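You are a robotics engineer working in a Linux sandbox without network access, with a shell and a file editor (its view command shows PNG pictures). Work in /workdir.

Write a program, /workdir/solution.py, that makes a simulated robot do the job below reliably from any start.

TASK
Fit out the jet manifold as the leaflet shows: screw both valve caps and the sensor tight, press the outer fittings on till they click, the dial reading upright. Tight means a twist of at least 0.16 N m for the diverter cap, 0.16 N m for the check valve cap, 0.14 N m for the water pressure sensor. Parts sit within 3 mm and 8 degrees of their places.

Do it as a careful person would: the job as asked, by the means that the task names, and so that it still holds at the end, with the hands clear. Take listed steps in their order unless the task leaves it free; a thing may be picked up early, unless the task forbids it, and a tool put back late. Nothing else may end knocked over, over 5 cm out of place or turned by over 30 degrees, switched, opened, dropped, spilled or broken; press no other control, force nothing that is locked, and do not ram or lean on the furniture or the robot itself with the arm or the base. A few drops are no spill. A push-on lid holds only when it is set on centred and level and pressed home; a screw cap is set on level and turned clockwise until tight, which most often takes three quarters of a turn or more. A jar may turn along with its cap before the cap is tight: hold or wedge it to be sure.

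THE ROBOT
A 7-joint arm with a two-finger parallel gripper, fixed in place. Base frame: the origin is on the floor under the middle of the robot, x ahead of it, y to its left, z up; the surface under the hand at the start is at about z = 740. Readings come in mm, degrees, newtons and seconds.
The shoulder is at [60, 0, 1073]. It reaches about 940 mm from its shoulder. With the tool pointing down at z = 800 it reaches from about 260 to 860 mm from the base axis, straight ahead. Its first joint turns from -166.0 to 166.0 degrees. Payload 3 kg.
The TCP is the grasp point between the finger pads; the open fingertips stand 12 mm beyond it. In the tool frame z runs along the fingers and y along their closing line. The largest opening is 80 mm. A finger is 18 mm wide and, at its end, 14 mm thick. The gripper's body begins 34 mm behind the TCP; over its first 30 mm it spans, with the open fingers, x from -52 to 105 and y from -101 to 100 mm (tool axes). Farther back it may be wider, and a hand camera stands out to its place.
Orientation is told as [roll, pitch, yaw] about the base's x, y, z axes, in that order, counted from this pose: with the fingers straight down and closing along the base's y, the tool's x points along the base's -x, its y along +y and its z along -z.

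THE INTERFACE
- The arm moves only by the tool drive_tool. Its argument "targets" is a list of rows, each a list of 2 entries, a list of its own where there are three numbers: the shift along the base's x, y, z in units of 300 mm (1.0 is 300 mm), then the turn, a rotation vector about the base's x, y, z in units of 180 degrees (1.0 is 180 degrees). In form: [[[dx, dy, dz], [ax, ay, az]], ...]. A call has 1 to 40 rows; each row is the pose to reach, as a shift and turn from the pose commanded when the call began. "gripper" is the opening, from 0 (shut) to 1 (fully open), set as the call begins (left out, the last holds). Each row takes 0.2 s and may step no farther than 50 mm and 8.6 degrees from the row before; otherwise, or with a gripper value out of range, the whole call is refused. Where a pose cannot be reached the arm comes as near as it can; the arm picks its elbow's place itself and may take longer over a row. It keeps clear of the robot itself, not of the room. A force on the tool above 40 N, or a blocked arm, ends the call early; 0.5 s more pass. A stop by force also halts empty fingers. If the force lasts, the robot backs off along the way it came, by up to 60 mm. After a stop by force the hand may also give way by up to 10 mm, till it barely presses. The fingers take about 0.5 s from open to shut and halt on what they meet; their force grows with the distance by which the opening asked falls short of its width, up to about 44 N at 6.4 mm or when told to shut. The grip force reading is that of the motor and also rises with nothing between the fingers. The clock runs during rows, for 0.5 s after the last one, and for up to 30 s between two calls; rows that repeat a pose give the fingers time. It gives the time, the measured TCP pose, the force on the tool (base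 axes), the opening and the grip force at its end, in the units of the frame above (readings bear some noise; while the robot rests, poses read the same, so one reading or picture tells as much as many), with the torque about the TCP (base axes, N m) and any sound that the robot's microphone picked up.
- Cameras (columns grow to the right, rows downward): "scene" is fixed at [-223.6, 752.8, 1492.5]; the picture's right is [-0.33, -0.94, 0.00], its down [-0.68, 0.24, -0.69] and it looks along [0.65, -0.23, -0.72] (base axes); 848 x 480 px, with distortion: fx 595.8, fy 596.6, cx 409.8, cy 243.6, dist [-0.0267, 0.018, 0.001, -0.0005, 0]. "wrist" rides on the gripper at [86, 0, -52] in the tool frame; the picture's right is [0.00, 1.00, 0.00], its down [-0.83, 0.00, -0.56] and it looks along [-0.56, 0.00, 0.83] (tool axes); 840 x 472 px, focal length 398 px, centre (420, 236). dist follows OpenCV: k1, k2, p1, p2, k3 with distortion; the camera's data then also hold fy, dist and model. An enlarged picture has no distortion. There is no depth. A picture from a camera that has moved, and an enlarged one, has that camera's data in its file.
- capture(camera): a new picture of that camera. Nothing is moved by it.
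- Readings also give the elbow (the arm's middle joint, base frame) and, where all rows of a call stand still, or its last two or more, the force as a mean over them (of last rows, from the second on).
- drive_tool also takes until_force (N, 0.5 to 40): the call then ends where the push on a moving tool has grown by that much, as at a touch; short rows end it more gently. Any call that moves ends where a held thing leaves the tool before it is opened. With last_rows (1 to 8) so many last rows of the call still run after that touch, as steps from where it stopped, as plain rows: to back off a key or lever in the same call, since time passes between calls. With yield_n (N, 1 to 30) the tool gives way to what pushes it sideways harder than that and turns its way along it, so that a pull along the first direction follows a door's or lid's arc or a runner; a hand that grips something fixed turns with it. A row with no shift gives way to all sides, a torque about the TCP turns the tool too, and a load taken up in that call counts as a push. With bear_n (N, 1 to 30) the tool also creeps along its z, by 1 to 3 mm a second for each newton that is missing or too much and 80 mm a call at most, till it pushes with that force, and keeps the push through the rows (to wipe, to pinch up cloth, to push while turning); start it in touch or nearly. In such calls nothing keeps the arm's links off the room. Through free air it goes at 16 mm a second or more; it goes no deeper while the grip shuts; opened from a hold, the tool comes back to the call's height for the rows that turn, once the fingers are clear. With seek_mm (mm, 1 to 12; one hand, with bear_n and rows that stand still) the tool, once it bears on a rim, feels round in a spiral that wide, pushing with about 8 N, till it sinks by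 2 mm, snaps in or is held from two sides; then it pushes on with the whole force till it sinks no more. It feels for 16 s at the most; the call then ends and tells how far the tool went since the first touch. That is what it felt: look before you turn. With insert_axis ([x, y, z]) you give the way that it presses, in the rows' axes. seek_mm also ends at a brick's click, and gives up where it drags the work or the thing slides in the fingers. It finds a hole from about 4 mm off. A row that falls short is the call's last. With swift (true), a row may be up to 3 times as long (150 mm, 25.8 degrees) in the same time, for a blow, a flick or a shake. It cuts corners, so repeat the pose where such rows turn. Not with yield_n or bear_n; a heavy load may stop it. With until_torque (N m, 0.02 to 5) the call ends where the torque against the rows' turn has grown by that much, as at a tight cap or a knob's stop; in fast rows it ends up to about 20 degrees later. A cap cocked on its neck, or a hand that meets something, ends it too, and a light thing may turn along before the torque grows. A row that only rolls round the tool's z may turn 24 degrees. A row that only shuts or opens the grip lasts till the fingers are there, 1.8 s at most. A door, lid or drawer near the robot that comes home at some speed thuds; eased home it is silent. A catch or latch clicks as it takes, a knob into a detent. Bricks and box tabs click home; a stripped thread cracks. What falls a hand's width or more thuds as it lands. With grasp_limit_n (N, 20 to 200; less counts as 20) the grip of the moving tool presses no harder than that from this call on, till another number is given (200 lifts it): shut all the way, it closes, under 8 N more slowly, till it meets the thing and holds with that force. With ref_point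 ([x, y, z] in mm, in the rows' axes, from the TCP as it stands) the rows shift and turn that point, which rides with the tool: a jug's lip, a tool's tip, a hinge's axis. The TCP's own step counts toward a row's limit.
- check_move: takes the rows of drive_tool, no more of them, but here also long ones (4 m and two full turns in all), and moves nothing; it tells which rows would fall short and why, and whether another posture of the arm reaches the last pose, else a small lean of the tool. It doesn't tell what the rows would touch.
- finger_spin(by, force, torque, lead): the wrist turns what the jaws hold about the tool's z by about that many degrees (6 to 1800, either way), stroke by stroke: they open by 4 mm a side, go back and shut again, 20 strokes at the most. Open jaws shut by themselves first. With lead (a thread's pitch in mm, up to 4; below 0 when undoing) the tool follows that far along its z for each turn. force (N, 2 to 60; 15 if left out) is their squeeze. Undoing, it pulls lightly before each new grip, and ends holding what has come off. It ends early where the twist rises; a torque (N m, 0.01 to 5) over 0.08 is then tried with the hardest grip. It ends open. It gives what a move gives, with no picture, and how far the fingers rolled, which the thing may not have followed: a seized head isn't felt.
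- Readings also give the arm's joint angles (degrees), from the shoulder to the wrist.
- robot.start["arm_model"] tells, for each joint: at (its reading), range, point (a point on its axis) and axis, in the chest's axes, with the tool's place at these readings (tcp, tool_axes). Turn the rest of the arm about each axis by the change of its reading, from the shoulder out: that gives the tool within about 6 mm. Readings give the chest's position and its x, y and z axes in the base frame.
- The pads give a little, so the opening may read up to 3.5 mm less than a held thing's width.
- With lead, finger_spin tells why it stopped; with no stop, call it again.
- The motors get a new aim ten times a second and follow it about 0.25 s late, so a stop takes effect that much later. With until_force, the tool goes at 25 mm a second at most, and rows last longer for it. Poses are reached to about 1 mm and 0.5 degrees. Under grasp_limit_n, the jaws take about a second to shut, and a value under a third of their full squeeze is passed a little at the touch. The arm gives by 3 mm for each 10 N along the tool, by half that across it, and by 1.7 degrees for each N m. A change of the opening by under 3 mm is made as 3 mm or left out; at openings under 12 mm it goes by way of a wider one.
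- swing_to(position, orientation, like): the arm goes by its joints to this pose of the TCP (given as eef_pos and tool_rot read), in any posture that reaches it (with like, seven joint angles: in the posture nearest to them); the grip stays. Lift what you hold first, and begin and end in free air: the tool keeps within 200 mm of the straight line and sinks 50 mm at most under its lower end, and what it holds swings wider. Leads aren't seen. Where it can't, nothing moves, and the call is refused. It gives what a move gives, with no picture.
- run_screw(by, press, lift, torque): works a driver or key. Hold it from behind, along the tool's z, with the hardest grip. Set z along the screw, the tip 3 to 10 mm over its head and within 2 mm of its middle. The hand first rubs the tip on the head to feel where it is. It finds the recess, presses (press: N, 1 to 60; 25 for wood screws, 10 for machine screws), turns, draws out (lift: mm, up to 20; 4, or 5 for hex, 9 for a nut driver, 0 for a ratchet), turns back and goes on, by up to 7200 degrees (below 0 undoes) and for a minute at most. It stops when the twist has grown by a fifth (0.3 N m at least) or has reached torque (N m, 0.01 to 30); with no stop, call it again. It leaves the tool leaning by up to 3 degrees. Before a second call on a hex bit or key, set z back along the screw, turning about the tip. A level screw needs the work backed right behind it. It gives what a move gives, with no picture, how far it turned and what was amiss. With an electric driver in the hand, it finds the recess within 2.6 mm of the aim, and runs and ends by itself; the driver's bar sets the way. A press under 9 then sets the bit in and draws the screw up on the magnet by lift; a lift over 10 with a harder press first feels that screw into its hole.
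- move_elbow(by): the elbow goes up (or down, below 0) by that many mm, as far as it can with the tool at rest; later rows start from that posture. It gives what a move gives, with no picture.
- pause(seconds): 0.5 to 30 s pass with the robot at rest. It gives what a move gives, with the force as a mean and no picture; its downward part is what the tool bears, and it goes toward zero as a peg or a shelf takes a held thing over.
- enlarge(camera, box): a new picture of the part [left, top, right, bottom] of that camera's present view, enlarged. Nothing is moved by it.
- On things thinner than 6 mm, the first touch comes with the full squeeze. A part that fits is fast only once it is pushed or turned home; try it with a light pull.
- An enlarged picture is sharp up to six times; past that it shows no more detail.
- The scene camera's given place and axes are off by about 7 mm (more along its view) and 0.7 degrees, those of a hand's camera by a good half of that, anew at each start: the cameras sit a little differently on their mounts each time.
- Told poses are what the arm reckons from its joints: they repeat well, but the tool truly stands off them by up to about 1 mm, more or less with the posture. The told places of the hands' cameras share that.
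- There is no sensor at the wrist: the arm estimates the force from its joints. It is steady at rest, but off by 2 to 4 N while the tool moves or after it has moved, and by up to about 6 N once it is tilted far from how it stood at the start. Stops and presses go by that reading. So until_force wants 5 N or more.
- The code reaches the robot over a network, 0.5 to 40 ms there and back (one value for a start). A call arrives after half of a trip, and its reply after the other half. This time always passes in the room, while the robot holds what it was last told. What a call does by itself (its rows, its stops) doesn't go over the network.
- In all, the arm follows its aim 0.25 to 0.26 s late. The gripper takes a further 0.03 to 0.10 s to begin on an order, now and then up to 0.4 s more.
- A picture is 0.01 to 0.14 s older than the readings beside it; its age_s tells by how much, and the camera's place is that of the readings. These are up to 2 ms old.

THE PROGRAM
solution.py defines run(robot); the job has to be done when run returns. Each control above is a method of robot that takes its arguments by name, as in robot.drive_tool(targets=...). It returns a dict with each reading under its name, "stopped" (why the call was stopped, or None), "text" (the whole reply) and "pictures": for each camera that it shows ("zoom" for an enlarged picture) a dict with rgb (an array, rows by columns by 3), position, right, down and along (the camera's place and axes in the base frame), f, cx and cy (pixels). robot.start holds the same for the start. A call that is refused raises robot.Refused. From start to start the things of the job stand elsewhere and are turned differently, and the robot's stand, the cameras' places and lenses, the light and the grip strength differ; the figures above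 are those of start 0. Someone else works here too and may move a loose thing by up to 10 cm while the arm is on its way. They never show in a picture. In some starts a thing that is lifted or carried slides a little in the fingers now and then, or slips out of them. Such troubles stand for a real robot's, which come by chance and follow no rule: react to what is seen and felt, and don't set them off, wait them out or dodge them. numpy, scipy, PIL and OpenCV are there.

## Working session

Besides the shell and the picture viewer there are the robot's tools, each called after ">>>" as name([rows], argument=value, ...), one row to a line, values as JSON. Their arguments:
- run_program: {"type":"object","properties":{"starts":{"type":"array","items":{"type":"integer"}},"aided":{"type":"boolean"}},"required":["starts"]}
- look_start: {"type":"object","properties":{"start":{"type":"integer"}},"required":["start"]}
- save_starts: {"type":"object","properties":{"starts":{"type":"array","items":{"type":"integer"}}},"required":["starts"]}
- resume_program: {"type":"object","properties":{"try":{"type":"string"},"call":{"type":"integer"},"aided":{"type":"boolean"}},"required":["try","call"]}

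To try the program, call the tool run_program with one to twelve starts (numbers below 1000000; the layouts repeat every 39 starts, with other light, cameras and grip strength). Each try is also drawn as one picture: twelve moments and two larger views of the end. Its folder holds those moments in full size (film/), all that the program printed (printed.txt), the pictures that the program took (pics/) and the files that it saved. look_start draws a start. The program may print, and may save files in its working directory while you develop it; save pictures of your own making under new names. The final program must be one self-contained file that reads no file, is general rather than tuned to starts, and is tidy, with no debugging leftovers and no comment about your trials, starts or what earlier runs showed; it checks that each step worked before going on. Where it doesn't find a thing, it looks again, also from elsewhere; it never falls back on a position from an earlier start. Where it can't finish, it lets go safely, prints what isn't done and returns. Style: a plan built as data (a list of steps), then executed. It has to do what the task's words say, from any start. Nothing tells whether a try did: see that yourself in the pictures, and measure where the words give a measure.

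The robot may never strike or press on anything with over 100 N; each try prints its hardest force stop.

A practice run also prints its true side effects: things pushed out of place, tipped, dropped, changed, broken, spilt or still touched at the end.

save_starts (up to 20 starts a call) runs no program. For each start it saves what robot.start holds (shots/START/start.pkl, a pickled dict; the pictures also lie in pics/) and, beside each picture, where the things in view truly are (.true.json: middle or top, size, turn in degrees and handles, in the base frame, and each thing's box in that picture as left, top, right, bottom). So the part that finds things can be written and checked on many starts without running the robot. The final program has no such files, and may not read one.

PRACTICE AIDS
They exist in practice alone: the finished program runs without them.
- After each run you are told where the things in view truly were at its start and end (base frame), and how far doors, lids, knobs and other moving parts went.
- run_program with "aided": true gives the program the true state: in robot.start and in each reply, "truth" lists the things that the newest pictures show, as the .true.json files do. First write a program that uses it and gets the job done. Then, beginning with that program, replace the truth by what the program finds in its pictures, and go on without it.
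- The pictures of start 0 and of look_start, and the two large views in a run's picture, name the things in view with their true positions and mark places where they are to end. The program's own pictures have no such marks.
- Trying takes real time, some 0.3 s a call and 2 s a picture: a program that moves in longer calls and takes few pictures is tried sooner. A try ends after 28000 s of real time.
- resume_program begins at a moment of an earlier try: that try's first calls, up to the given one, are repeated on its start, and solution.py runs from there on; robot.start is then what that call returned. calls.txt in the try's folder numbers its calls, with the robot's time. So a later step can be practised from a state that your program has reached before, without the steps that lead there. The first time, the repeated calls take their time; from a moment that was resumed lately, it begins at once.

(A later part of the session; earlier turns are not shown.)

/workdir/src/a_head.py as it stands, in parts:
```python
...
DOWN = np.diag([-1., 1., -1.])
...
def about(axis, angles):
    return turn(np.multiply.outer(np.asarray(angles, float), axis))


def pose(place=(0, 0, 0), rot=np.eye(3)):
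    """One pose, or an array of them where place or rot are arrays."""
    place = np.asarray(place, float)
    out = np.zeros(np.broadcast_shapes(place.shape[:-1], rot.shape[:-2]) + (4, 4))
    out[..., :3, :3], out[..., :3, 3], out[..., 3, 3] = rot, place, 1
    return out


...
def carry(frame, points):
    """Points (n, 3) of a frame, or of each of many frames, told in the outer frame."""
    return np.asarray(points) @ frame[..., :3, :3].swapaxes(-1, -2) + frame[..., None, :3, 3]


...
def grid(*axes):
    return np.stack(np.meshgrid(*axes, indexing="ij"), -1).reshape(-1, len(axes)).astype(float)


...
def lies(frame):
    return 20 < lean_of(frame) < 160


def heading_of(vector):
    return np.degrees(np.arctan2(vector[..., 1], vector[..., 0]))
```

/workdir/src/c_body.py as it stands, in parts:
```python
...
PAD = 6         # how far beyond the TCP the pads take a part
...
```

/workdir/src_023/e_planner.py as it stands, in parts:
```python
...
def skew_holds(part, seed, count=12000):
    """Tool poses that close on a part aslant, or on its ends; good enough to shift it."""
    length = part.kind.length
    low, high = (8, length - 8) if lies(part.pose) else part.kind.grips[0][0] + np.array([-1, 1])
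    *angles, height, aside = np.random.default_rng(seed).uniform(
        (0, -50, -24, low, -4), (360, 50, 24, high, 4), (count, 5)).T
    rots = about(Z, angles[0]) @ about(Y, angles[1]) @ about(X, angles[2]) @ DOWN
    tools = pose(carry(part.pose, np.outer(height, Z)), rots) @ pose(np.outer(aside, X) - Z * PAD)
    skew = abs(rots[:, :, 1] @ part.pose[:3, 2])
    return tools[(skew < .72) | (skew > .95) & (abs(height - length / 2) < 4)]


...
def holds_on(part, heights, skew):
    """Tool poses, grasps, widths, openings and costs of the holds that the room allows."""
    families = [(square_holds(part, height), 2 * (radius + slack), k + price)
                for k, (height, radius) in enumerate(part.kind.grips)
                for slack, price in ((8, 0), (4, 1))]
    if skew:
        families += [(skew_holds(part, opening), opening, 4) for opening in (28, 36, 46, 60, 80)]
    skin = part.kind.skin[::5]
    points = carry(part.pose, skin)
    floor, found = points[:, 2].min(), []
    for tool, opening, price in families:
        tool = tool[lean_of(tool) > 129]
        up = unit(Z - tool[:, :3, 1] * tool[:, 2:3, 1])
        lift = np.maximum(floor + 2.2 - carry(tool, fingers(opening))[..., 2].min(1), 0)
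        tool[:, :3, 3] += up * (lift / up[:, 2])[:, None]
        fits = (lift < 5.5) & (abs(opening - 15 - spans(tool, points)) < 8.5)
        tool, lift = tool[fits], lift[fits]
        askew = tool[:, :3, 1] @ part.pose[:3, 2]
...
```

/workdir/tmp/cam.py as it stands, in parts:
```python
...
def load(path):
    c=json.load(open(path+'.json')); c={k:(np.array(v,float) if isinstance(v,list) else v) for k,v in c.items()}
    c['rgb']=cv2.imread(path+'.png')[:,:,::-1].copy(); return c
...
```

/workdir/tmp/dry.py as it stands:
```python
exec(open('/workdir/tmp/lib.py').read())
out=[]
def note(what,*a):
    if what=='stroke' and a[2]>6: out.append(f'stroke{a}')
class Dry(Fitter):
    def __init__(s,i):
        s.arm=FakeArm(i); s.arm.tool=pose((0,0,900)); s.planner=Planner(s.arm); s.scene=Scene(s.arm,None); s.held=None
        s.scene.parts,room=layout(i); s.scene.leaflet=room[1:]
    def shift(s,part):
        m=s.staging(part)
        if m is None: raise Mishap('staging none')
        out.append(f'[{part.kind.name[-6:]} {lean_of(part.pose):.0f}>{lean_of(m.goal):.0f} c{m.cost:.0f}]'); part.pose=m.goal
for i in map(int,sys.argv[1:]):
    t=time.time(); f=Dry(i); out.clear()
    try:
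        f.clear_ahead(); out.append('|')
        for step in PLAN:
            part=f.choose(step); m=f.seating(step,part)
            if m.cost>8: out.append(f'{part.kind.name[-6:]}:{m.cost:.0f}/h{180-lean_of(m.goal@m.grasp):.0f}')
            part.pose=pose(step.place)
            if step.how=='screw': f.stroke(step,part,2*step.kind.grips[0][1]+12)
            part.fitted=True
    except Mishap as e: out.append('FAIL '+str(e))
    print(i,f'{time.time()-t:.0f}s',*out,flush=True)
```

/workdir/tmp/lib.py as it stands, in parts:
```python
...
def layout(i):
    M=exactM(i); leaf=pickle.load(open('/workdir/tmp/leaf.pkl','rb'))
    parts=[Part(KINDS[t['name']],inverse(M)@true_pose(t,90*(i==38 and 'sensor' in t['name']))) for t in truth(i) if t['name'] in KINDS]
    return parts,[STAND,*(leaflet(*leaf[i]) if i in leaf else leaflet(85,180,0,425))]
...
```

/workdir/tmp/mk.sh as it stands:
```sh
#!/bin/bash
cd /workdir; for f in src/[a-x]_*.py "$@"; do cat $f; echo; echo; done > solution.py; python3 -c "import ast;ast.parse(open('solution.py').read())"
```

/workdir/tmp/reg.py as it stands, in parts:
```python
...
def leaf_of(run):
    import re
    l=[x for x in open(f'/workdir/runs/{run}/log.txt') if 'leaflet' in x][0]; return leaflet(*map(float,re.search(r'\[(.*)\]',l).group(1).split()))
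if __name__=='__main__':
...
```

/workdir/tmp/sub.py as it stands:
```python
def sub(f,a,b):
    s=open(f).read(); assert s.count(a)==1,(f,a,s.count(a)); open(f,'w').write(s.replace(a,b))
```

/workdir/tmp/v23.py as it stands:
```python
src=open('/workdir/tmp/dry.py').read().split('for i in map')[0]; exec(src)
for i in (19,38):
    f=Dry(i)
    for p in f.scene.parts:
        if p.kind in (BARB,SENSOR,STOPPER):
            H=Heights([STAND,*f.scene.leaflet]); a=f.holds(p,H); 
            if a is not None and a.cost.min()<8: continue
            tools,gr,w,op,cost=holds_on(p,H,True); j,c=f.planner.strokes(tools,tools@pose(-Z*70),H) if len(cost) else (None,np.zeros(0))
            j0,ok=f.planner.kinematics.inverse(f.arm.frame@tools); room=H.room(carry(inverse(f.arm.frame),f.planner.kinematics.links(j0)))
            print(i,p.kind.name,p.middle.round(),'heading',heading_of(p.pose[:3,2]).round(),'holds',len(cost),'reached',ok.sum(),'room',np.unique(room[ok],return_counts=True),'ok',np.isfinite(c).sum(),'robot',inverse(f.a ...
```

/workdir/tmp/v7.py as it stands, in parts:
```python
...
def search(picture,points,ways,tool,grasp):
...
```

```bash
cd /workdir; grep -h " shut " runs/02[1-4]_start*/log.txt | awk '{w=$NF; m=$(NF-1); if ((w-m>3)||(m-w>3)|| ($6=="barb"&&w>40) || ($5=="topper"&&w>33) || ($5=="sensor"&&w>40)) printf "%s%s %s/%s; ", $5,($6~/^at/?"":$6),m,w}'; echo; python3 - <<'EOF'
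exec(open('tmp/sub.py').read())
sub('src/e_planner.py','''    """Tool poses that close on a part aslant, or on its ends; good enough to shift it."""
    length = part.kind.length
    low, high = (8, length - 8) if lies(part.pose) else part.kind.grips[0][0] + np.array([-1, 1])
''','''    """Tool poses that close on a part aslant; good enough to shift it."""
    height = part.kind.grips[0][0]
    low, high = (8, part.kind.length - 8) if lies(part.pose) else (height - 1, height + 1)
''')
sub('src/e_planner.py','''    skew = abs(rots[:, :, 1] @ part.pose[:3, 2])
    return tools[(skew < .72) | (skew > .95) & (abs(height - length / 2) < 4)]
''','''    return tools[abs(rots[:, :, 1] @ part.pose[:3, 2]) < .72]


def end_holds(part):
    """Tool poses that close on the two ends of a lying part; good enough to shift it."""
    side, off, slant, roll, aside, up = grid(
        (-90, 90), (-7, 0, 7), range(-48, 49, 3), (-8, 0, 8), range(-4, 5, 2), (0, 3)).T
    rots = about(Z, heading_of(part.pose[:3, 2]) + side + off) @ about(Y, slant) @ about(X, roll)
    places = carry(part.pose, [Z * part.kind.length / 2]) + np.outer(up, Z)
    return pose(places, rots @ DOWN) @ pose(np.outer(aside, X) - Z * PAD)
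''')
sub('src/e_planner.py','''for opening in (28, 36, 46, 60, 80)]
''','''for opening in (28, 36, 46, 60, 80)]
    if skew and lies(part.pose) and part.kind.length < 60:
        families += [(end_holds(part), part.kind.length + 13, 4)]
''')
import pickle,glob,re
l=pickle.load(open('tmp/leaf.pkl','rb'))
for f in sorted(glob.glob('runs/02[1-4]_start*/log.txt')):
    i=int(f.split('start')[1].split('/')[0]); x=[x for x in open(f) if ' leaflet ' in x]
    if x: l[i]=list(map(float,re.search(r'\[(.*)\]',x[0]).group(1).split()))
pickle.dump(l,open('tmp/leaf.pkl','wb')); print(sorted(set(range(39))-set(l)))
EOF
python3 tmp/v23.py; (python3 tmp/dry.py 38 > tmp/r1.txt 2>&1 &  python3 tmp/dry.py 19 > tmp/r2.txt 2>&1; wait); cat tmp/r1.txt tmp/r2.txt
```

```text
topper 36.40/36.00; ebarb 52.70/52.00; ebarb 29.70/24.00; ebarb 27.30/24.00; gauge 45.60/42.00; topper 36.90/36.00; topper 38.30/36.00; ebarb 53.80/52.00; sensor 50.10/50.00; ebarb 52.70/52.00; topper 36.90/36.00; ebarb 19.90/24.00; topper 38.30/36.00; topper 29.50/24.00; spring 1.30/21.00; spring 1.30/21.00; spring 1.30/21.00; ebarb 53.40/52.00; topper 38.00/36.00; ebarb 40.90/16.00; ebarb 29.10/21.00; topper 37.20/24.00; ebarb 53.70/52.00; ebarb 53.30/52.00; gland 1.30/18.00; ebarb 54.20/52.00; sensor 50.80/50.00; sensor 16.10/30.00; topper 38.10/36.00; 
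[27, 29, 30, 31, 32, 36, 37]
19 hose barb [-141.  172.   11.] heading -26.0 holds 272 reached 163 room (array([ 0. ,  1.5,  3. ,  6. , 10. , 16. ]), array([33, 11, 16, 20, 28, 55])) ok 83 robot [  87. -665.]
38 hose barb [-70.  13.  11.] heading 92.0 holds 265 reached 240 room (array([ 0. ,  1.5,  3. ,  6. , 10. , 16. ]), array([151,  11,  28,  13,   5,  32])) ok 35 robot [  87. -715.]
38 water pressure sensor [143. -85.  15.] heading 145.0 holds 1104 reached 890 room (array([16.]), array([890])) ok 833 robot [  87. -715.]
38 52s [e barb 96>96 c17] [sensor 90>90 c12] | [topper 90>90 c7]
19 47s [e barb 96>96 c11] [e barb 96>96 c12] [topper 90>90 c12] | [ gauge 0>0 c1] sensor:9/h63
```

```bash
cd /workdir; tmp/mk.sh dev/log.py
```

```text
(no output)
```

>>> run_program(starts=[27,29,30,31,32,35,36,37,38], aided=true)

```text
start 27: the program ran to its end; ended at 1598 s after 856 calls; force stops 0; side effects: none; picture: runs/025_start27/film.png
truly, at the start (base frame, mm): diverter gate middle [242.0, 609.0, 778.0], turned -164.0 degrees; stem gland middle [336.0, 646.0, 751.0], turned -122.0 degrees; check valve poppet middle [502.0, 713.0, 763.0], turned -25.0 degrees; coil spring middle [359.0, 739.0, 759.0], turned 79.0 degrees; diverter cap middle [699.0, 418.0, 748.0], turned 128.0 degrees; valve handwheel middle [414.0, 705.0, 752.0], turned 3.0 degrees; check valve cap middle [379.0, 346.0, 755.0], turned -103.0 degrees; hose barb middle [255.0, 503.0, 751.0], turned -72.0 degrees; hose barb middle [349.0, 516.0, 751.0], turned 57.0 degrees; hose barb middle [618.0, 294.0, 751.0], turned -141.0 degrees; blanking stopper middle [474.0, 362.0, 752.0], turned 130.0 degrees; pressure gauge middle [555.0, 575.0, 760.0], turned -31.0 degrees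; water pressure sensor middle [643.0, 362.0, 755.0], turned -79.0 degrees; drain cap middle [319.0, 434.0, 750.0], turned 0.0 degrees; small capacitor middle [631.0, 211.0, 772.0], turned -45.0 degrees; capacitor boot middle [668.0, 159.0, 751.0], turned -45.0 degrees
truly, at the end (base frame, mm): stem gland middle [409.0, 603.0, 811.0], turned 148.0 degrees; diverter cap middle [409.0, 602.0, 808.0], turned 86.0 degrees; valve handwheel middle [409.0, 603.0, 836.0], turned -76.0 degrees; check valve cap middle [455.0, 557.0, 815.0], turned 79.0 degrees; hose barb middle [558.0, 453.0, 824.0], turned -105.0 degrees; hose barb middle [486.0, 525.0, 824.0], turned -165.0 degrees; hose barb middle [510.0, 501.0, 824.0], turned -105.0 degrees; blanking stopper middle [534.0, 477.0, 816.0], turned -105.0 degrees; pressure gauge middle [534.0, 550.0, 806.0], turned -47.0 degrees; water pressure sensor middle [486.0, 454.0, 811.0], turned -120.0 degrees; drain cap middle [522.0, 418.0, 796.0], turned -165.0 degrees; gauge stand middle [607.0, 576.0, 748.0], turned -45.0 degrees; manifold leaflet middle [654.0, 751.0, 873.0], turned -45.0 degrees
truly, parts that move: bench grinder wheels turns from 0 (shut) to 180 (open) degrees: 0 at the start, 0 to 0 on the way, 0 at the end
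diverter gate: stopped in row 2: the held thing left the tool; the commanded pose is now the measured one
diverter gate: the fingers missed the diverter gate
pressure gauge: the pressure gauge is not seen to be home
fitted 14 cpu 282

start 29: the program ran to its end; ended at 1228 s after 662 calls; force stops 0; side effects: none; picture: runs/025_start29/film.png
truly, at the start (base frame, mm): diverter gate middle [650.0, 135.0, 778.0], turned 25.0 degrees; stem gland middle [580.0, 182.0, 751.0], turned 162.0 degrees; check valve poppet middle [807.0, 15.0, 763.0], turned 130.0 degrees; coil spring middle [375.0, -8.0, 759.0], turned 23.0 degrees; diverter cap middle [722.0, -337.0, 748.0], turned 100.0 degrees; valve handwheel middle [762.0, 105.0, 752.0], turned -55.0 degrees; check valve cap middle [441.0, -93.0, 755.0], turned 130.0 degrees; hose barb middle [653.0, -222.0, 751.0], turned 10.0 degrees; hose barb middle [470.0, -263.0, 751.0], turned 87.0 degrees; hose barb middle [557.0, 88.0, 751.0], turned -179.0 degrees; blanking stopper middle [540.0, -104.0, 752.0], turned -126.0 degrees; pressure gauge middle [803.0, -215.0, 760.0], turned 85.0 degrees; water pressure sensor middle [591.0, -251.0, 755.0], turned 107.0 degrees; drain cap middle [544.0, 4.0, 750.0], turned -146.0 degrees; bench grinder wheels middle [748.0, 530.0, 1025.0], turned to 0.0 degrees (shut 0.0, open 180.0)
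truly, at the end (base frame, mm): stem gland middle [665.0, 36.0, 811.0], turned -88.0 degrees; diverter cap middle [665.0, 36.0, 808.0], turned -32.0 degrees; valve handwheel middle [666.0, 36.0, 836.0], turned 89.0 degrees; check valve cap middle [665.0, -28.0, 815.0], turned 89.0 degrees; hose barb middle [665.0, -72.0, 824.0], turned -140.0 degrees; hose barb middle [665.0, -106.0, 824.0], turned -149.0 degrees; hose barb middle [665.0, -174.0, 824.0], turned -149.0 degrees; blanking stopper middle [665.0, -140.0, 816.0], turned -150.0 degrees; pressure gauge middle [717.0, -89.0, 806.0], turned -88.0 degrees; water pressure sensor middle [615.0, -123.0, 811.0], turned -135.0 degrees; drain cap middle [615.0, -174.0, 796.0], turned -116.0 degrees; gauge stand middle [787.0, -122.0, 748.0], turned -90.0 degrees; small capacitor middle [545.0, -397.0, 772.0], turned -90.0 degrees; capacitor boot middle [535.0, -460.0, 751.0], turned -90.0 degrees; manifold leaflet middle [950.0, -38.0, 873.0], turned -90.0 degrees; water slinger middle [535.0, -522.0, 745.0], turned -90.0 degrees
truly, parts that move: bench grinder wheels turns from 0 (shut) to 180 (open) degrees: 0 at the start, 0 to 0 on the way, 0 at the end
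stem gland: the held thing left the tool; the commanded pose is now the measured one
valve handwheel: the valve handwheel is not where it was
fitted 14 cpu 127

start 30: the program ran to its end; ended at 1318 s after 707 calls; force stops 0; side effects: none; picture: runs/025_start30/film.png
truly, at the start (base frame, mm): diverter gate middle [133.0, 512.0, 778.0], turned 174.0 degrees; stem gland middle [355.0, 762.0, 751.0], turned -58.0 degrees; check valve poppet middle [320.0, 521.0, 763.0], turned -44.0 degrees; coil spring middle [335.0, 385.0, 759.0], turned -38.0 degrees; diverter cap middle [659.0, 529.0, 748.0], turned -134.0 degrees; valve handwheel middle [423.0, 726.0, 752.0], turned 94.0 degrees; check valve cap middle [241.0, 464.0, 755.0], turned -57.0 degrees; hose barb middle [407.0, 376.0, 751.0], turned -40.0 degrees; hose barb middle [250.0, 700.0, 751.0], turned -12.0 degrees; hose barb middle [572.0, 374.0, 751.0], turned -33.0 degrees; blanking stopper middle [174.0, 586.0, 752.0], turned -174.0 degrees; pressure gauge middle [613.0, 452.0, 760.0], turned -170.0 degrees; water pressure sensor middle [431.0, 419.0, 755.0], turned -166.0 degrees; drain cap middle [412.0, 318.0, 750.0], turned 16.0 degrees; small capacitor middle [595.0, 246.0, 772.0], turned -45.0 degrees
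truly, at the end (base frame, mm): stem gland middle [374.0, 637.0, 811.0], turned 108.0 degrees; diverter cap middle [374.0, 637.0, 808.0], turned -147.0 degrees; valve handwheel middle [374.0, 638.0, 836.0], turned -90.0 degrees; check valve cap middle [419.0, 592.0, 815.0], turned -72.0 degrees; hose barb middle [474.0, 537.0, 824.0], turned -104.0 degrees; hose barb middle [450.0, 561.0, 824.0], turned -108.0 degrees; hose barb middle [522.0, 489.0, 824.0], turned -164.0 degrees; blanking stopper middle [498.0, 513.0, 816.0], turned -105.0 degrees; pressure gauge middle [499.0, 586.0, 806.0], turned -44.0 degrees; water pressure sensor middle [451.0, 489.0, 811.0], turned 126.0 degrees; drain cap middle [487.0, 453.0, 796.0], turned -119.0 degrees; gauge stand middle [572.0, 612.0, 748.0], turned -45.0 degrees; manifold leaflet middle [613.0, 784.0, 873.0], turned -46.0 degrees
diverter gate: the diverter gate is not seen to be home
pressure gauge: the pressure gauge is not seen to be home
water pressure sensor: the water pressure sensor is not where it was
fitted 14 cpu 151

start 31: the program ran to its end; ended at 1181 s after 631 calls; force stops 0; side effects: none; picture: runs/025_start31/film.png
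truly, at the start (base frame, mm): diverter gate middle [434.0, 416.0, 778.0], turned 109.0 degrees; stem gland middle [217.0, 741.0, 751.0], turned -117.0 degrees; check valve poppet middle [441.0, 750.0, 763.0], turned -141.0 degrees; coil spring middle [177.0, 545.0, 759.0], turned -48.0 degrees; diverter cap middle [333.0, 515.0, 748.0], turned 151.0 degrees; valve handwheel middle [117.0, 644.0, 752.0], turned -24.0 degrees; check valve cap middle [257.0, 603.0, 755.0], turned -126.0 degrees; hose barb middle [139.0, 507.0, 751.0], turned 54.0 degrees; hose barb middle [334.0, 360.0, 751.0], turned -21.0 degrees; hose barb middle [622.0, 433.0, 751.0], turned -75.0 degrees; blanking stopper middle [564.0, 530.0, 752.0], turned 8.0 degrees; pressure gauge middle [462.0, 682.0, 760.0], turned -69.0 degrees; water pressure sensor middle [574.0, 353.0, 755.0], turned 82.0 degrees; drain cap middle [222.0, 495.0, 750.0], turned 179.0 degrees; small capacitor middle [560.0, 282.0, 772.0], turned -45.0 degrees
truly, at the end (base frame, mm): stem gland middle [339.0, 672.0, 811.0], turned 17.0 degrees; diverter cap middle [339.0, 673.0, 808.0], turned 108.0 degrees; valve handwheel middle [339.0, 673.0, 836.0], turned 46.0 degrees; check valve cap middle [384.0, 627.0, 815.0], turned -32.0 degrees; hose barb middle [439.0, 572.0, 824.0], turned -104.0 degrees; hose barb middle [415.0, 596.0, 824.0], turned -98.0 degrees; hose barb middle [487.0, 524.0, 824.0], turned -163.0 degrees; blanking stopper middle [463.0, 548.0, 816.0], turned -105.0 degrees; pressure gauge middle [464.0, 621.0, 806.0], turned -41.0 degrees; water pressure sensor middle [416.0, 525.0, 811.0], turned -115.0 degrees; drain cap middle [452.0, 489.0, 796.0], turned 14.0 degrees; gauge stand middle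 [537.0, 647.0, 748.0], turned -45.0 degrees; small capacitor middle [560.0, 282.0, 772.0], turned -45.0 degrees; capacitor boot middle [597.0, 230.0, 751.0], turned -45.0 degrees; manifold leaflet middle [586.0, 819.0, 873.0], turned -45.0 degrees
truly, parts that move: bench grinder switch turns from -7 (shut) to 7 (open) degrees: -7 at the start, -7 to -7 on the way, -7 at the end
hose barb: it found no way there; nothing moved
fitted 14 cpu 128

start 32: the program ran to its end; ended at 1111 s after 579 calls; force stops 0; side effects: none; picture: runs/025_start32/film.png
truly, at the start (base frame, mm): diverter gate middle [173.0, 696.0, 778.0], turned -111.0 degrees; stem gland middle [125.0, 630.0, 751.0], turned -166.0 degrees; check valve poppet middle [360.0, 808.0, 763.0], turned 33.0 degrees; coil spring middle [183.0, 443.0, 759.0], turned -132.0 degrees; diverter cap middle [420.0, 447.0, 748.0], turned 110.0 degrees; valve handwheel middle [265.0, 741.0, 752.0], turned -97.0 degrees; check valve cap middle [289.0, 414.0, 755.0], turned 163.0 degrees; hose barb middle [635.0, 537.0, 751.0], turned -64.0 degrees; hose barb middle [285.0, 598.0, 751.0], turned -146.0 degrees; hose barb middle [482.0, 317.0, 751.0], turned -145.0 degrees; blanking stopper middle [513.0, 464.0, 752.0], turned -4.0 degrees; pressure gauge middle [332.0, 506.0, 760.0], turned -63.0 degrees; water pressure sensor middle [399.0, 765.0, 755.0], turned -100.0 degrees; drain cap middle [500.0, 381.0, 750.0], turned -6.0 degrees
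truly, at the end (base frame, mm): stem gland middle [339.0, 673.0, 811.0], turned 134.0 degrees; diverter cap middle [339.0, 673.0, 808.0], turned 113.0 degrees; valve handwheel middle [339.0, 673.0, 836.0], turned 135.0 degrees; check valve cap middle [384.0, 627.0, 815.0], turned 45.0 degrees; hose barb middle [487.0, 524.0, 824.0], turned -169.0 degrees; hose barb middle [415.0, 596.0, 824.0], turned -104.0 degrees; hose barb middle [439.0, 572.0, 824.0], turned -105.0 degrees; blanking stopper middle [463.0, 548.0, 816.0], turned -105.0 degrees; pressure gauge middle [464.0, 621.0, 806.0], turned -47.0 degrees; water pressure sensor middle [416.0, 525.0, 811.0], turned -113.0 degrees; drain cap middle [452.0, 489.0, 796.0], turned -96.0 degrees; gauge stand middle [537.0, 647.0, 748.0], turned -45.0 degrees; manifold leaflet middle [578.0, 812.0, 873.0], turned -47.0 degrees
fitted 14 cpu 114

start 35: the program ran to its end; ended at 1594 s after 923 calls; force stops 0; side effects: none; picture: runs/025_start35/film.png
truly, at the start (base frame, mm): diverter gate middle [615.0, 215.0, 778.0], turned -26.0 degrees; stem gland middle [440.0, 221.0, 751.0], turned 11.0 degrees; check valve poppet middle [430.0, -3.0, 763.0], turned -95.0 degrees; coil spring middle [729.0, 175.0, 759.0], turned -174.0 degrees; diverter cap middle [683.0, -259.0, 748.0], turned 79.0 degrees; valve handwheel middle [775.0, 30.0, 752.0], turned 96.0 degrees; check valve cap middle [549.0, -56.0, 755.0], turned 110.0 degrees; hose barb middle [693.0, 269.0, 751.0], turned -122.0 degrees; hose barb middle [488.0, -256.0, 751.0], turned 66.0 degrees; hose barb middle [765.0, 95.0, 751.0], turned -132.0 degrees; blanking stopper middle [609.0, -360.0, 752.0], turned 133.0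 degrees; pressure gauge middle [790.0, 235.0, 760.0], turned 70.0 degrees; water pressure sensor middle [583.0, -201.0, 755.0], turned -170.0 degrees; drain cap middle [748.0, -185.0, 750.0], turned 154.0 degrees; bench grinder switch middle [673.0, 580.0, 928.0], turned to -7.0 degrees (shut -7.0, open 7.0)
truly, at the end (base frame, mm): stem gland middle [665.0, 86.0, 811.0], turned 87.0 degrees; diverter cap middle [665.0, 86.0, 808.0], turned 80.0 degrees; valve handwheel middle [665.0, 87.0, 836.0], turned -90.0 degrees; check valve cap middle [665.0, 22.0, 815.0], turned -113.0 degrees; hose barb middle [693.0, 269.0, 751.0], turned -122.0 degrees; hose barb middle [665.0, -22.0, 824.0], turned -150.0 degrees; hose barb middle [665.0, -56.0, 824.0], turned 167.0 degrees; blanking stopper middle [665.0, -90.0, 816.0], turned -180.0 degrees; pressure gauge middle [515.0, 26.0, 760.0], turned 135.0 degrees; water pressure sensor middle [583.0, -201.0, 755.0], turned -170.0 degrees; drain cap middle [748.0, -185.0, 750.0], turned 154.0 degrees; manifold leaflet middle [944.0, 18.0, 873.0], turned -90.0 degrees; gauge stand middle [787.0, -72.0, 748.0], turned -90.0 degrees
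truly, parts that move: bench grinder switch turns from -7 (shut) to 7 (open) degrees: -7 at the start, -7 to -7 on the way, -7 at the end; bench grinder wheels turns from 0 (shut) to 180 (open) degrees: 0 at the start, 0 to 0 on the way, 0 at the end
hose barb: found no way to take the hose barb
hose barb: found no way to take the hose barb
hose barb: found no way to take the hose barb
hose barb: found no way to take the hose barb
hose barb: found no way to take the hose barb
hose barb: found no way to take the hose barb
hose barb: found no way to take the hose barb
hose barb: found no way to take the hose barb
hose barb: found no way to take the hose barb
gave up on the hose barb; not done: hose barb, pressure gauge, water pressure sensor, drain cap
fitted 10 cpu 301

start 36: the program ran to its end; ended at 1554 s after 985 calls; force stops 0; side effects: none; picture: runs/025_start36/film.png
truly, at the start (base frame, mm): diverter gate middle [572.0, 32.0, 778.0], turned -74.0 degrees; stem gland middle [601.0, 179.0, 751.0], turned 58.0 degrees; check valve poppet middle [481.0, 216.0, 763.0], turned -111.0 degrees; coil spring middle [677.0, 209.0, 759.0], turned -47.0 degrees; diverter cap middle [597.0, -242.0, 748.0], turned 23.0 degrees; valve handwheel middle [790.0, 109.0, 752.0], turned 67.0 degrees; check valve cap middle [560.0, -138.0, 755.0], turned -163.0 degrees; hose barb middle [415.0, -175.0, 751.0], turned -1.0 degrees; hose barb middle [769.0, 50.0, 751.0], turned -92.0 degrees; hose barb middle [460.0, -30.0, 751.0], turned -131.0 degrees; blanking stopper middle [468.0, -151.0, 752.0], turned -126.0 degrees; pressure gauge middle [690.0, -261.0, 760.0], turned 104.0 degrees; water pressure sensor middle [777.0, 226.0, 755.0],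 turned 162.0 degrees; drain cap middle [419.0, -95.0, 750.0], turned 47.0 degrees
truly, at the end (base frame, mm): stem gland middle [665.0, 86.0, 811.0], turned 104.0 degrees; diverter cap middle [665.0, 86.0, 808.0], turned 41.0 degrees; valve handwheel middle [666.0, 86.0, 836.0], turned 90.0 degrees; check valve cap middle [665.0, 22.0, 815.0], turned -88.0 degrees; hose barb middle [665.0, -22.0, 824.0], turned -144.0 degrees; hose barb middle [665.0, -124.0, 824.0], turned 150.0 degrees; hose barb middle [665.0, -56.0, 824.0], turned -152.0 degrees; blanking stopper middle [665.0, -90.0, 816.0], turned -149.0 degrees; pressure gauge middle [717.0, -39.0, 806.0], turned -90.0 degrees; water pressure sensor middle [106.0, 136.0, 61.0], turned 67.0 degrees; drain cap middle [419.0, -95.0, 750.0], turned 47.0 degrees; gauge stand middle [787.0, -72.0, 748.0], turned -90.0 degrees; manifold leaflet middle [944.0, 30.0, 873.0], turned -91.0 degrees; small capacitor middle [545.0, -347.0, 772.0], turned -90.0 degrees
stem gland: the stem gland is not where it was
water pressure sensor: the held thing left the tool; the commanded pose is now the measured one
water pressure sensor: the water pressure sensor is not to be seen
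water pressure sensor: the water pressure sensor is not to be seen
water pressure sensor: the water pressure sensor is not to be seen
water pressure sensor: the water pressure sensor is not to be seen
water pressure sensor: the water pressure sensor is not to be seen
water pressure sensor: the water pressure sensor is not to be seen
water pressure sensor: the water pressure sensor is not to be seen
water pressure sensor: the water pressure sensor is not to be seen
gave up on the water pressure sensor; not done: water pressure sensor, drain cap
fitted 12 cpu 190

start 37: the program ran to its end; ended at 1113 s after 589 calls; force stops 0; side effects: none; picture: runs/025_start37/film.png
truly, at the start (base frame, mm): diverter gate middle [386.0, 776.0, 778.0], turned -102.0 degrees; stem gland middle [332.0, 535.0, 751.0], turned 168.0 degrees; check valve poppet middle [181.0, 701.0, 763.0], turned -129.0 degrees; coil spring middle [297.0, 723.0, 759.0], turned -103.0 degrees; diverter cap middle [604.0, 529.0, 748.0], turned 69.0 degrees; valve handwheel middle [216.0, 548.0, 752.0], turned -41.0 degrees; check valve cap middle [432.0, 388.0, 755.0], turned 168.0 degrees; hose barb middle [312.0, 421.0, 751.0], turned 36.0 degrees; hose barb middle [380.0, 437.0, 751.0], turned -40.0 degrees; hose barb middle [485.0, 269.0, 751.0], turned -123.0 degrees; blanking stopper middle [167.0, 514.0, 752.0], turned -21.0 degrees; pressure gauge middle [581.0, 417.0, 760.0], turned -134.0 degrees; water pressure sensor middle [528.0, 339.0, 755.0], turned -163.0 degrees; drain cap middle [252.0, 676.0, 750.0], turned -60.0 degrees
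truly, at the end (base frame, mm): diverter cap middle [339.0, 672.0, 808.0], turned 118.0 degrees; check valve cap middle [384.0, 627.0, 815.0], turned 35.0 degrees; hose barb middle [439.0, 572.0, 824.0], turned -105.0 degrees; hose barb middle [487.0, 524.0, 824.0], turned -106.0 degrees; hose barb middle [415.0, 596.0, 824.0], turned -106.0 degrees; blanking stopper middle [463.0, 548.0, 816.0], turned -105.0 degrees; pressure gauge middle [464.0, 621.0, 806.0], turned -44.0 degrees; water pressure sensor middle [416.0, 525.0, 811.0], turned -76.0 degrees; drain cap middle [452.0, 489.0, 796.0], turned 45.0 degrees; gauge stand middle [537.0, 647.0, 748.0], turned -45.0 degrees; small capacitor middle [560.0, 281.0, 772.0], turned -45.0 degrees; capacitor boot middle [598.0, 230.0, 751.0], turned -45.0 degrees; water slinger middle [641.0, 186.0, 745.0], turned -45.0 degrees; manifold leaflet middle [575.0, 837.0, 873.0], turned -45.0 degrees; brass shaft sleeve middle [723.0, 173.0, 746.0], turned -45.0 degrees; stud spacer middle [760.0, 210.0, 745.0], turned -45.0 degrees
truly, parts that move: bench grinder switch turns from -7 (shut) to 7 (open) degrees: -7 at the start, -7 to -7 on the way, -7 at the end
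fitted 14 cpu 90

start 38: the program ran to its end; ended at 1080 s after 585 calls; force stops 0; side effects: none; picture: runs/025_start38/film.png
truly, at the start (base frame, mm): diverter gate middle [617.0, 209.0, 778.0], turned 120.0 degrees; stem gland middle [552.0, 86.0, 751.0], turned -176.0 degrees; check valve poppet middle [577.0, 23.0, 763.0], turned 64.0 degrees; coil spring middle [750.0, 255.0, 759.0], turned 34.0 degrees; diverter cap middle [482.0, -71.0, 748.0], turned 3.0 degrees; valve handwheel middle [799.0, 200.0, 752.0], turned -83.0 degrees; check valve cap middle [467.0, 129.0, 755.0], turned 87.0 degrees; hose barb middle [730.0, 157.0, 751.0], turned 92.0 degrees; hose barb middle [417.0, -187.0, 751.0], turned 144.0 degrees; hose barb middle [758.0, -277.0, 751.0], turned -131.0 degrees; blanking stopper middle [643.0, -187.0, 752.0], turned -99.0 degrees; pressure gauge middle [820.0, 42.0, 760.0], turned -25.0 degrees; water pressure sensor middle [628.0, -60.0, 755.0], turned 145.0 degrees; drain cap middle [610.0, 84.0, 750.0], turned -166.0 degrees; gauge stand middle [837.0, -72.0, 748.0], turned -90.0 degrees
truly, at the end (base frame, mm): stem gland middle [715.0, 86.0, 811.0], turned -160.0 degrees; diverter cap middle [715.0, 86.0, 808.0], turned 50.0 degrees; valve handwheel middle [715.0, 86.0, 836.0], turned 14.0 degrees; check valve cap middle [715.0, 22.0, 815.0], turned 14.0 degrees; hose barb middle [715.0, -56.0, 824.0], turned -89.0 degrees; hose barb middle [715.0, -22.0, 824.0], turned -150.0 degrees; hose barb middle [715.0, -124.0, 824.0], turned 151.0 degrees; blanking stopper middle [715.0, -90.0, 816.0], turned 150.0 degrees; pressure gauge middle [767.0, -39.0, 806.0], turned -91.0 degrees; water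 pressure sensor middle [665.0, -73.0, 811.0], turned -99.0 degrees; drain cap middle [665.0, -124.0, 796.0], turned -147.0 degrees; gauge stand middle [837.0, -72.0, 748.0], turned -90.0 degrees; small capacitor middle [595.0, -347.0, 772.0], turned -90.0 degrees; capacitor boot middle [585.0, -410.0, 751.0], turned -90.0 degrees; manifold leaflet middle [989.0, -12.0, 873.0], turned -87.0 degrees; water slinger middle [585.0, -472.0, 745.0], turned -90.0 degrees
truly, parts that move: bench grinder wheels turns from 0 (shut) to 180 (open) degrees: 0 at the start, 0 to 0 on the way, 0 at the end
fitted 14 cpu 119
```

```bash
cd /workdir && ls && wc -l src/*.py && cat tmp/mk.sh
```

```text
dev
pics
runs
shots
solution.py
src
src_021
src_023
start0
tmp
   97 src/a_head.py
  195 src/b_things.py
  158 src/c_body.py
  126 src/d_picture.py
  165 src/e_planner.py
  129 src/f_locate.py
  150 src/g_arm.py
   58 src/h_eyes.py
  311 src/i_find.py
  144 src/j_scene.py
  388 src/k_fitter.py
 1921 total
#!/bin/bash
cd /workdir; for f in src/[a-x]_*.py "$@"; do cat $f; echo; echo; done > solution.py; python3 -c "import ast;ast.parse(open('solution.py').read())"
```

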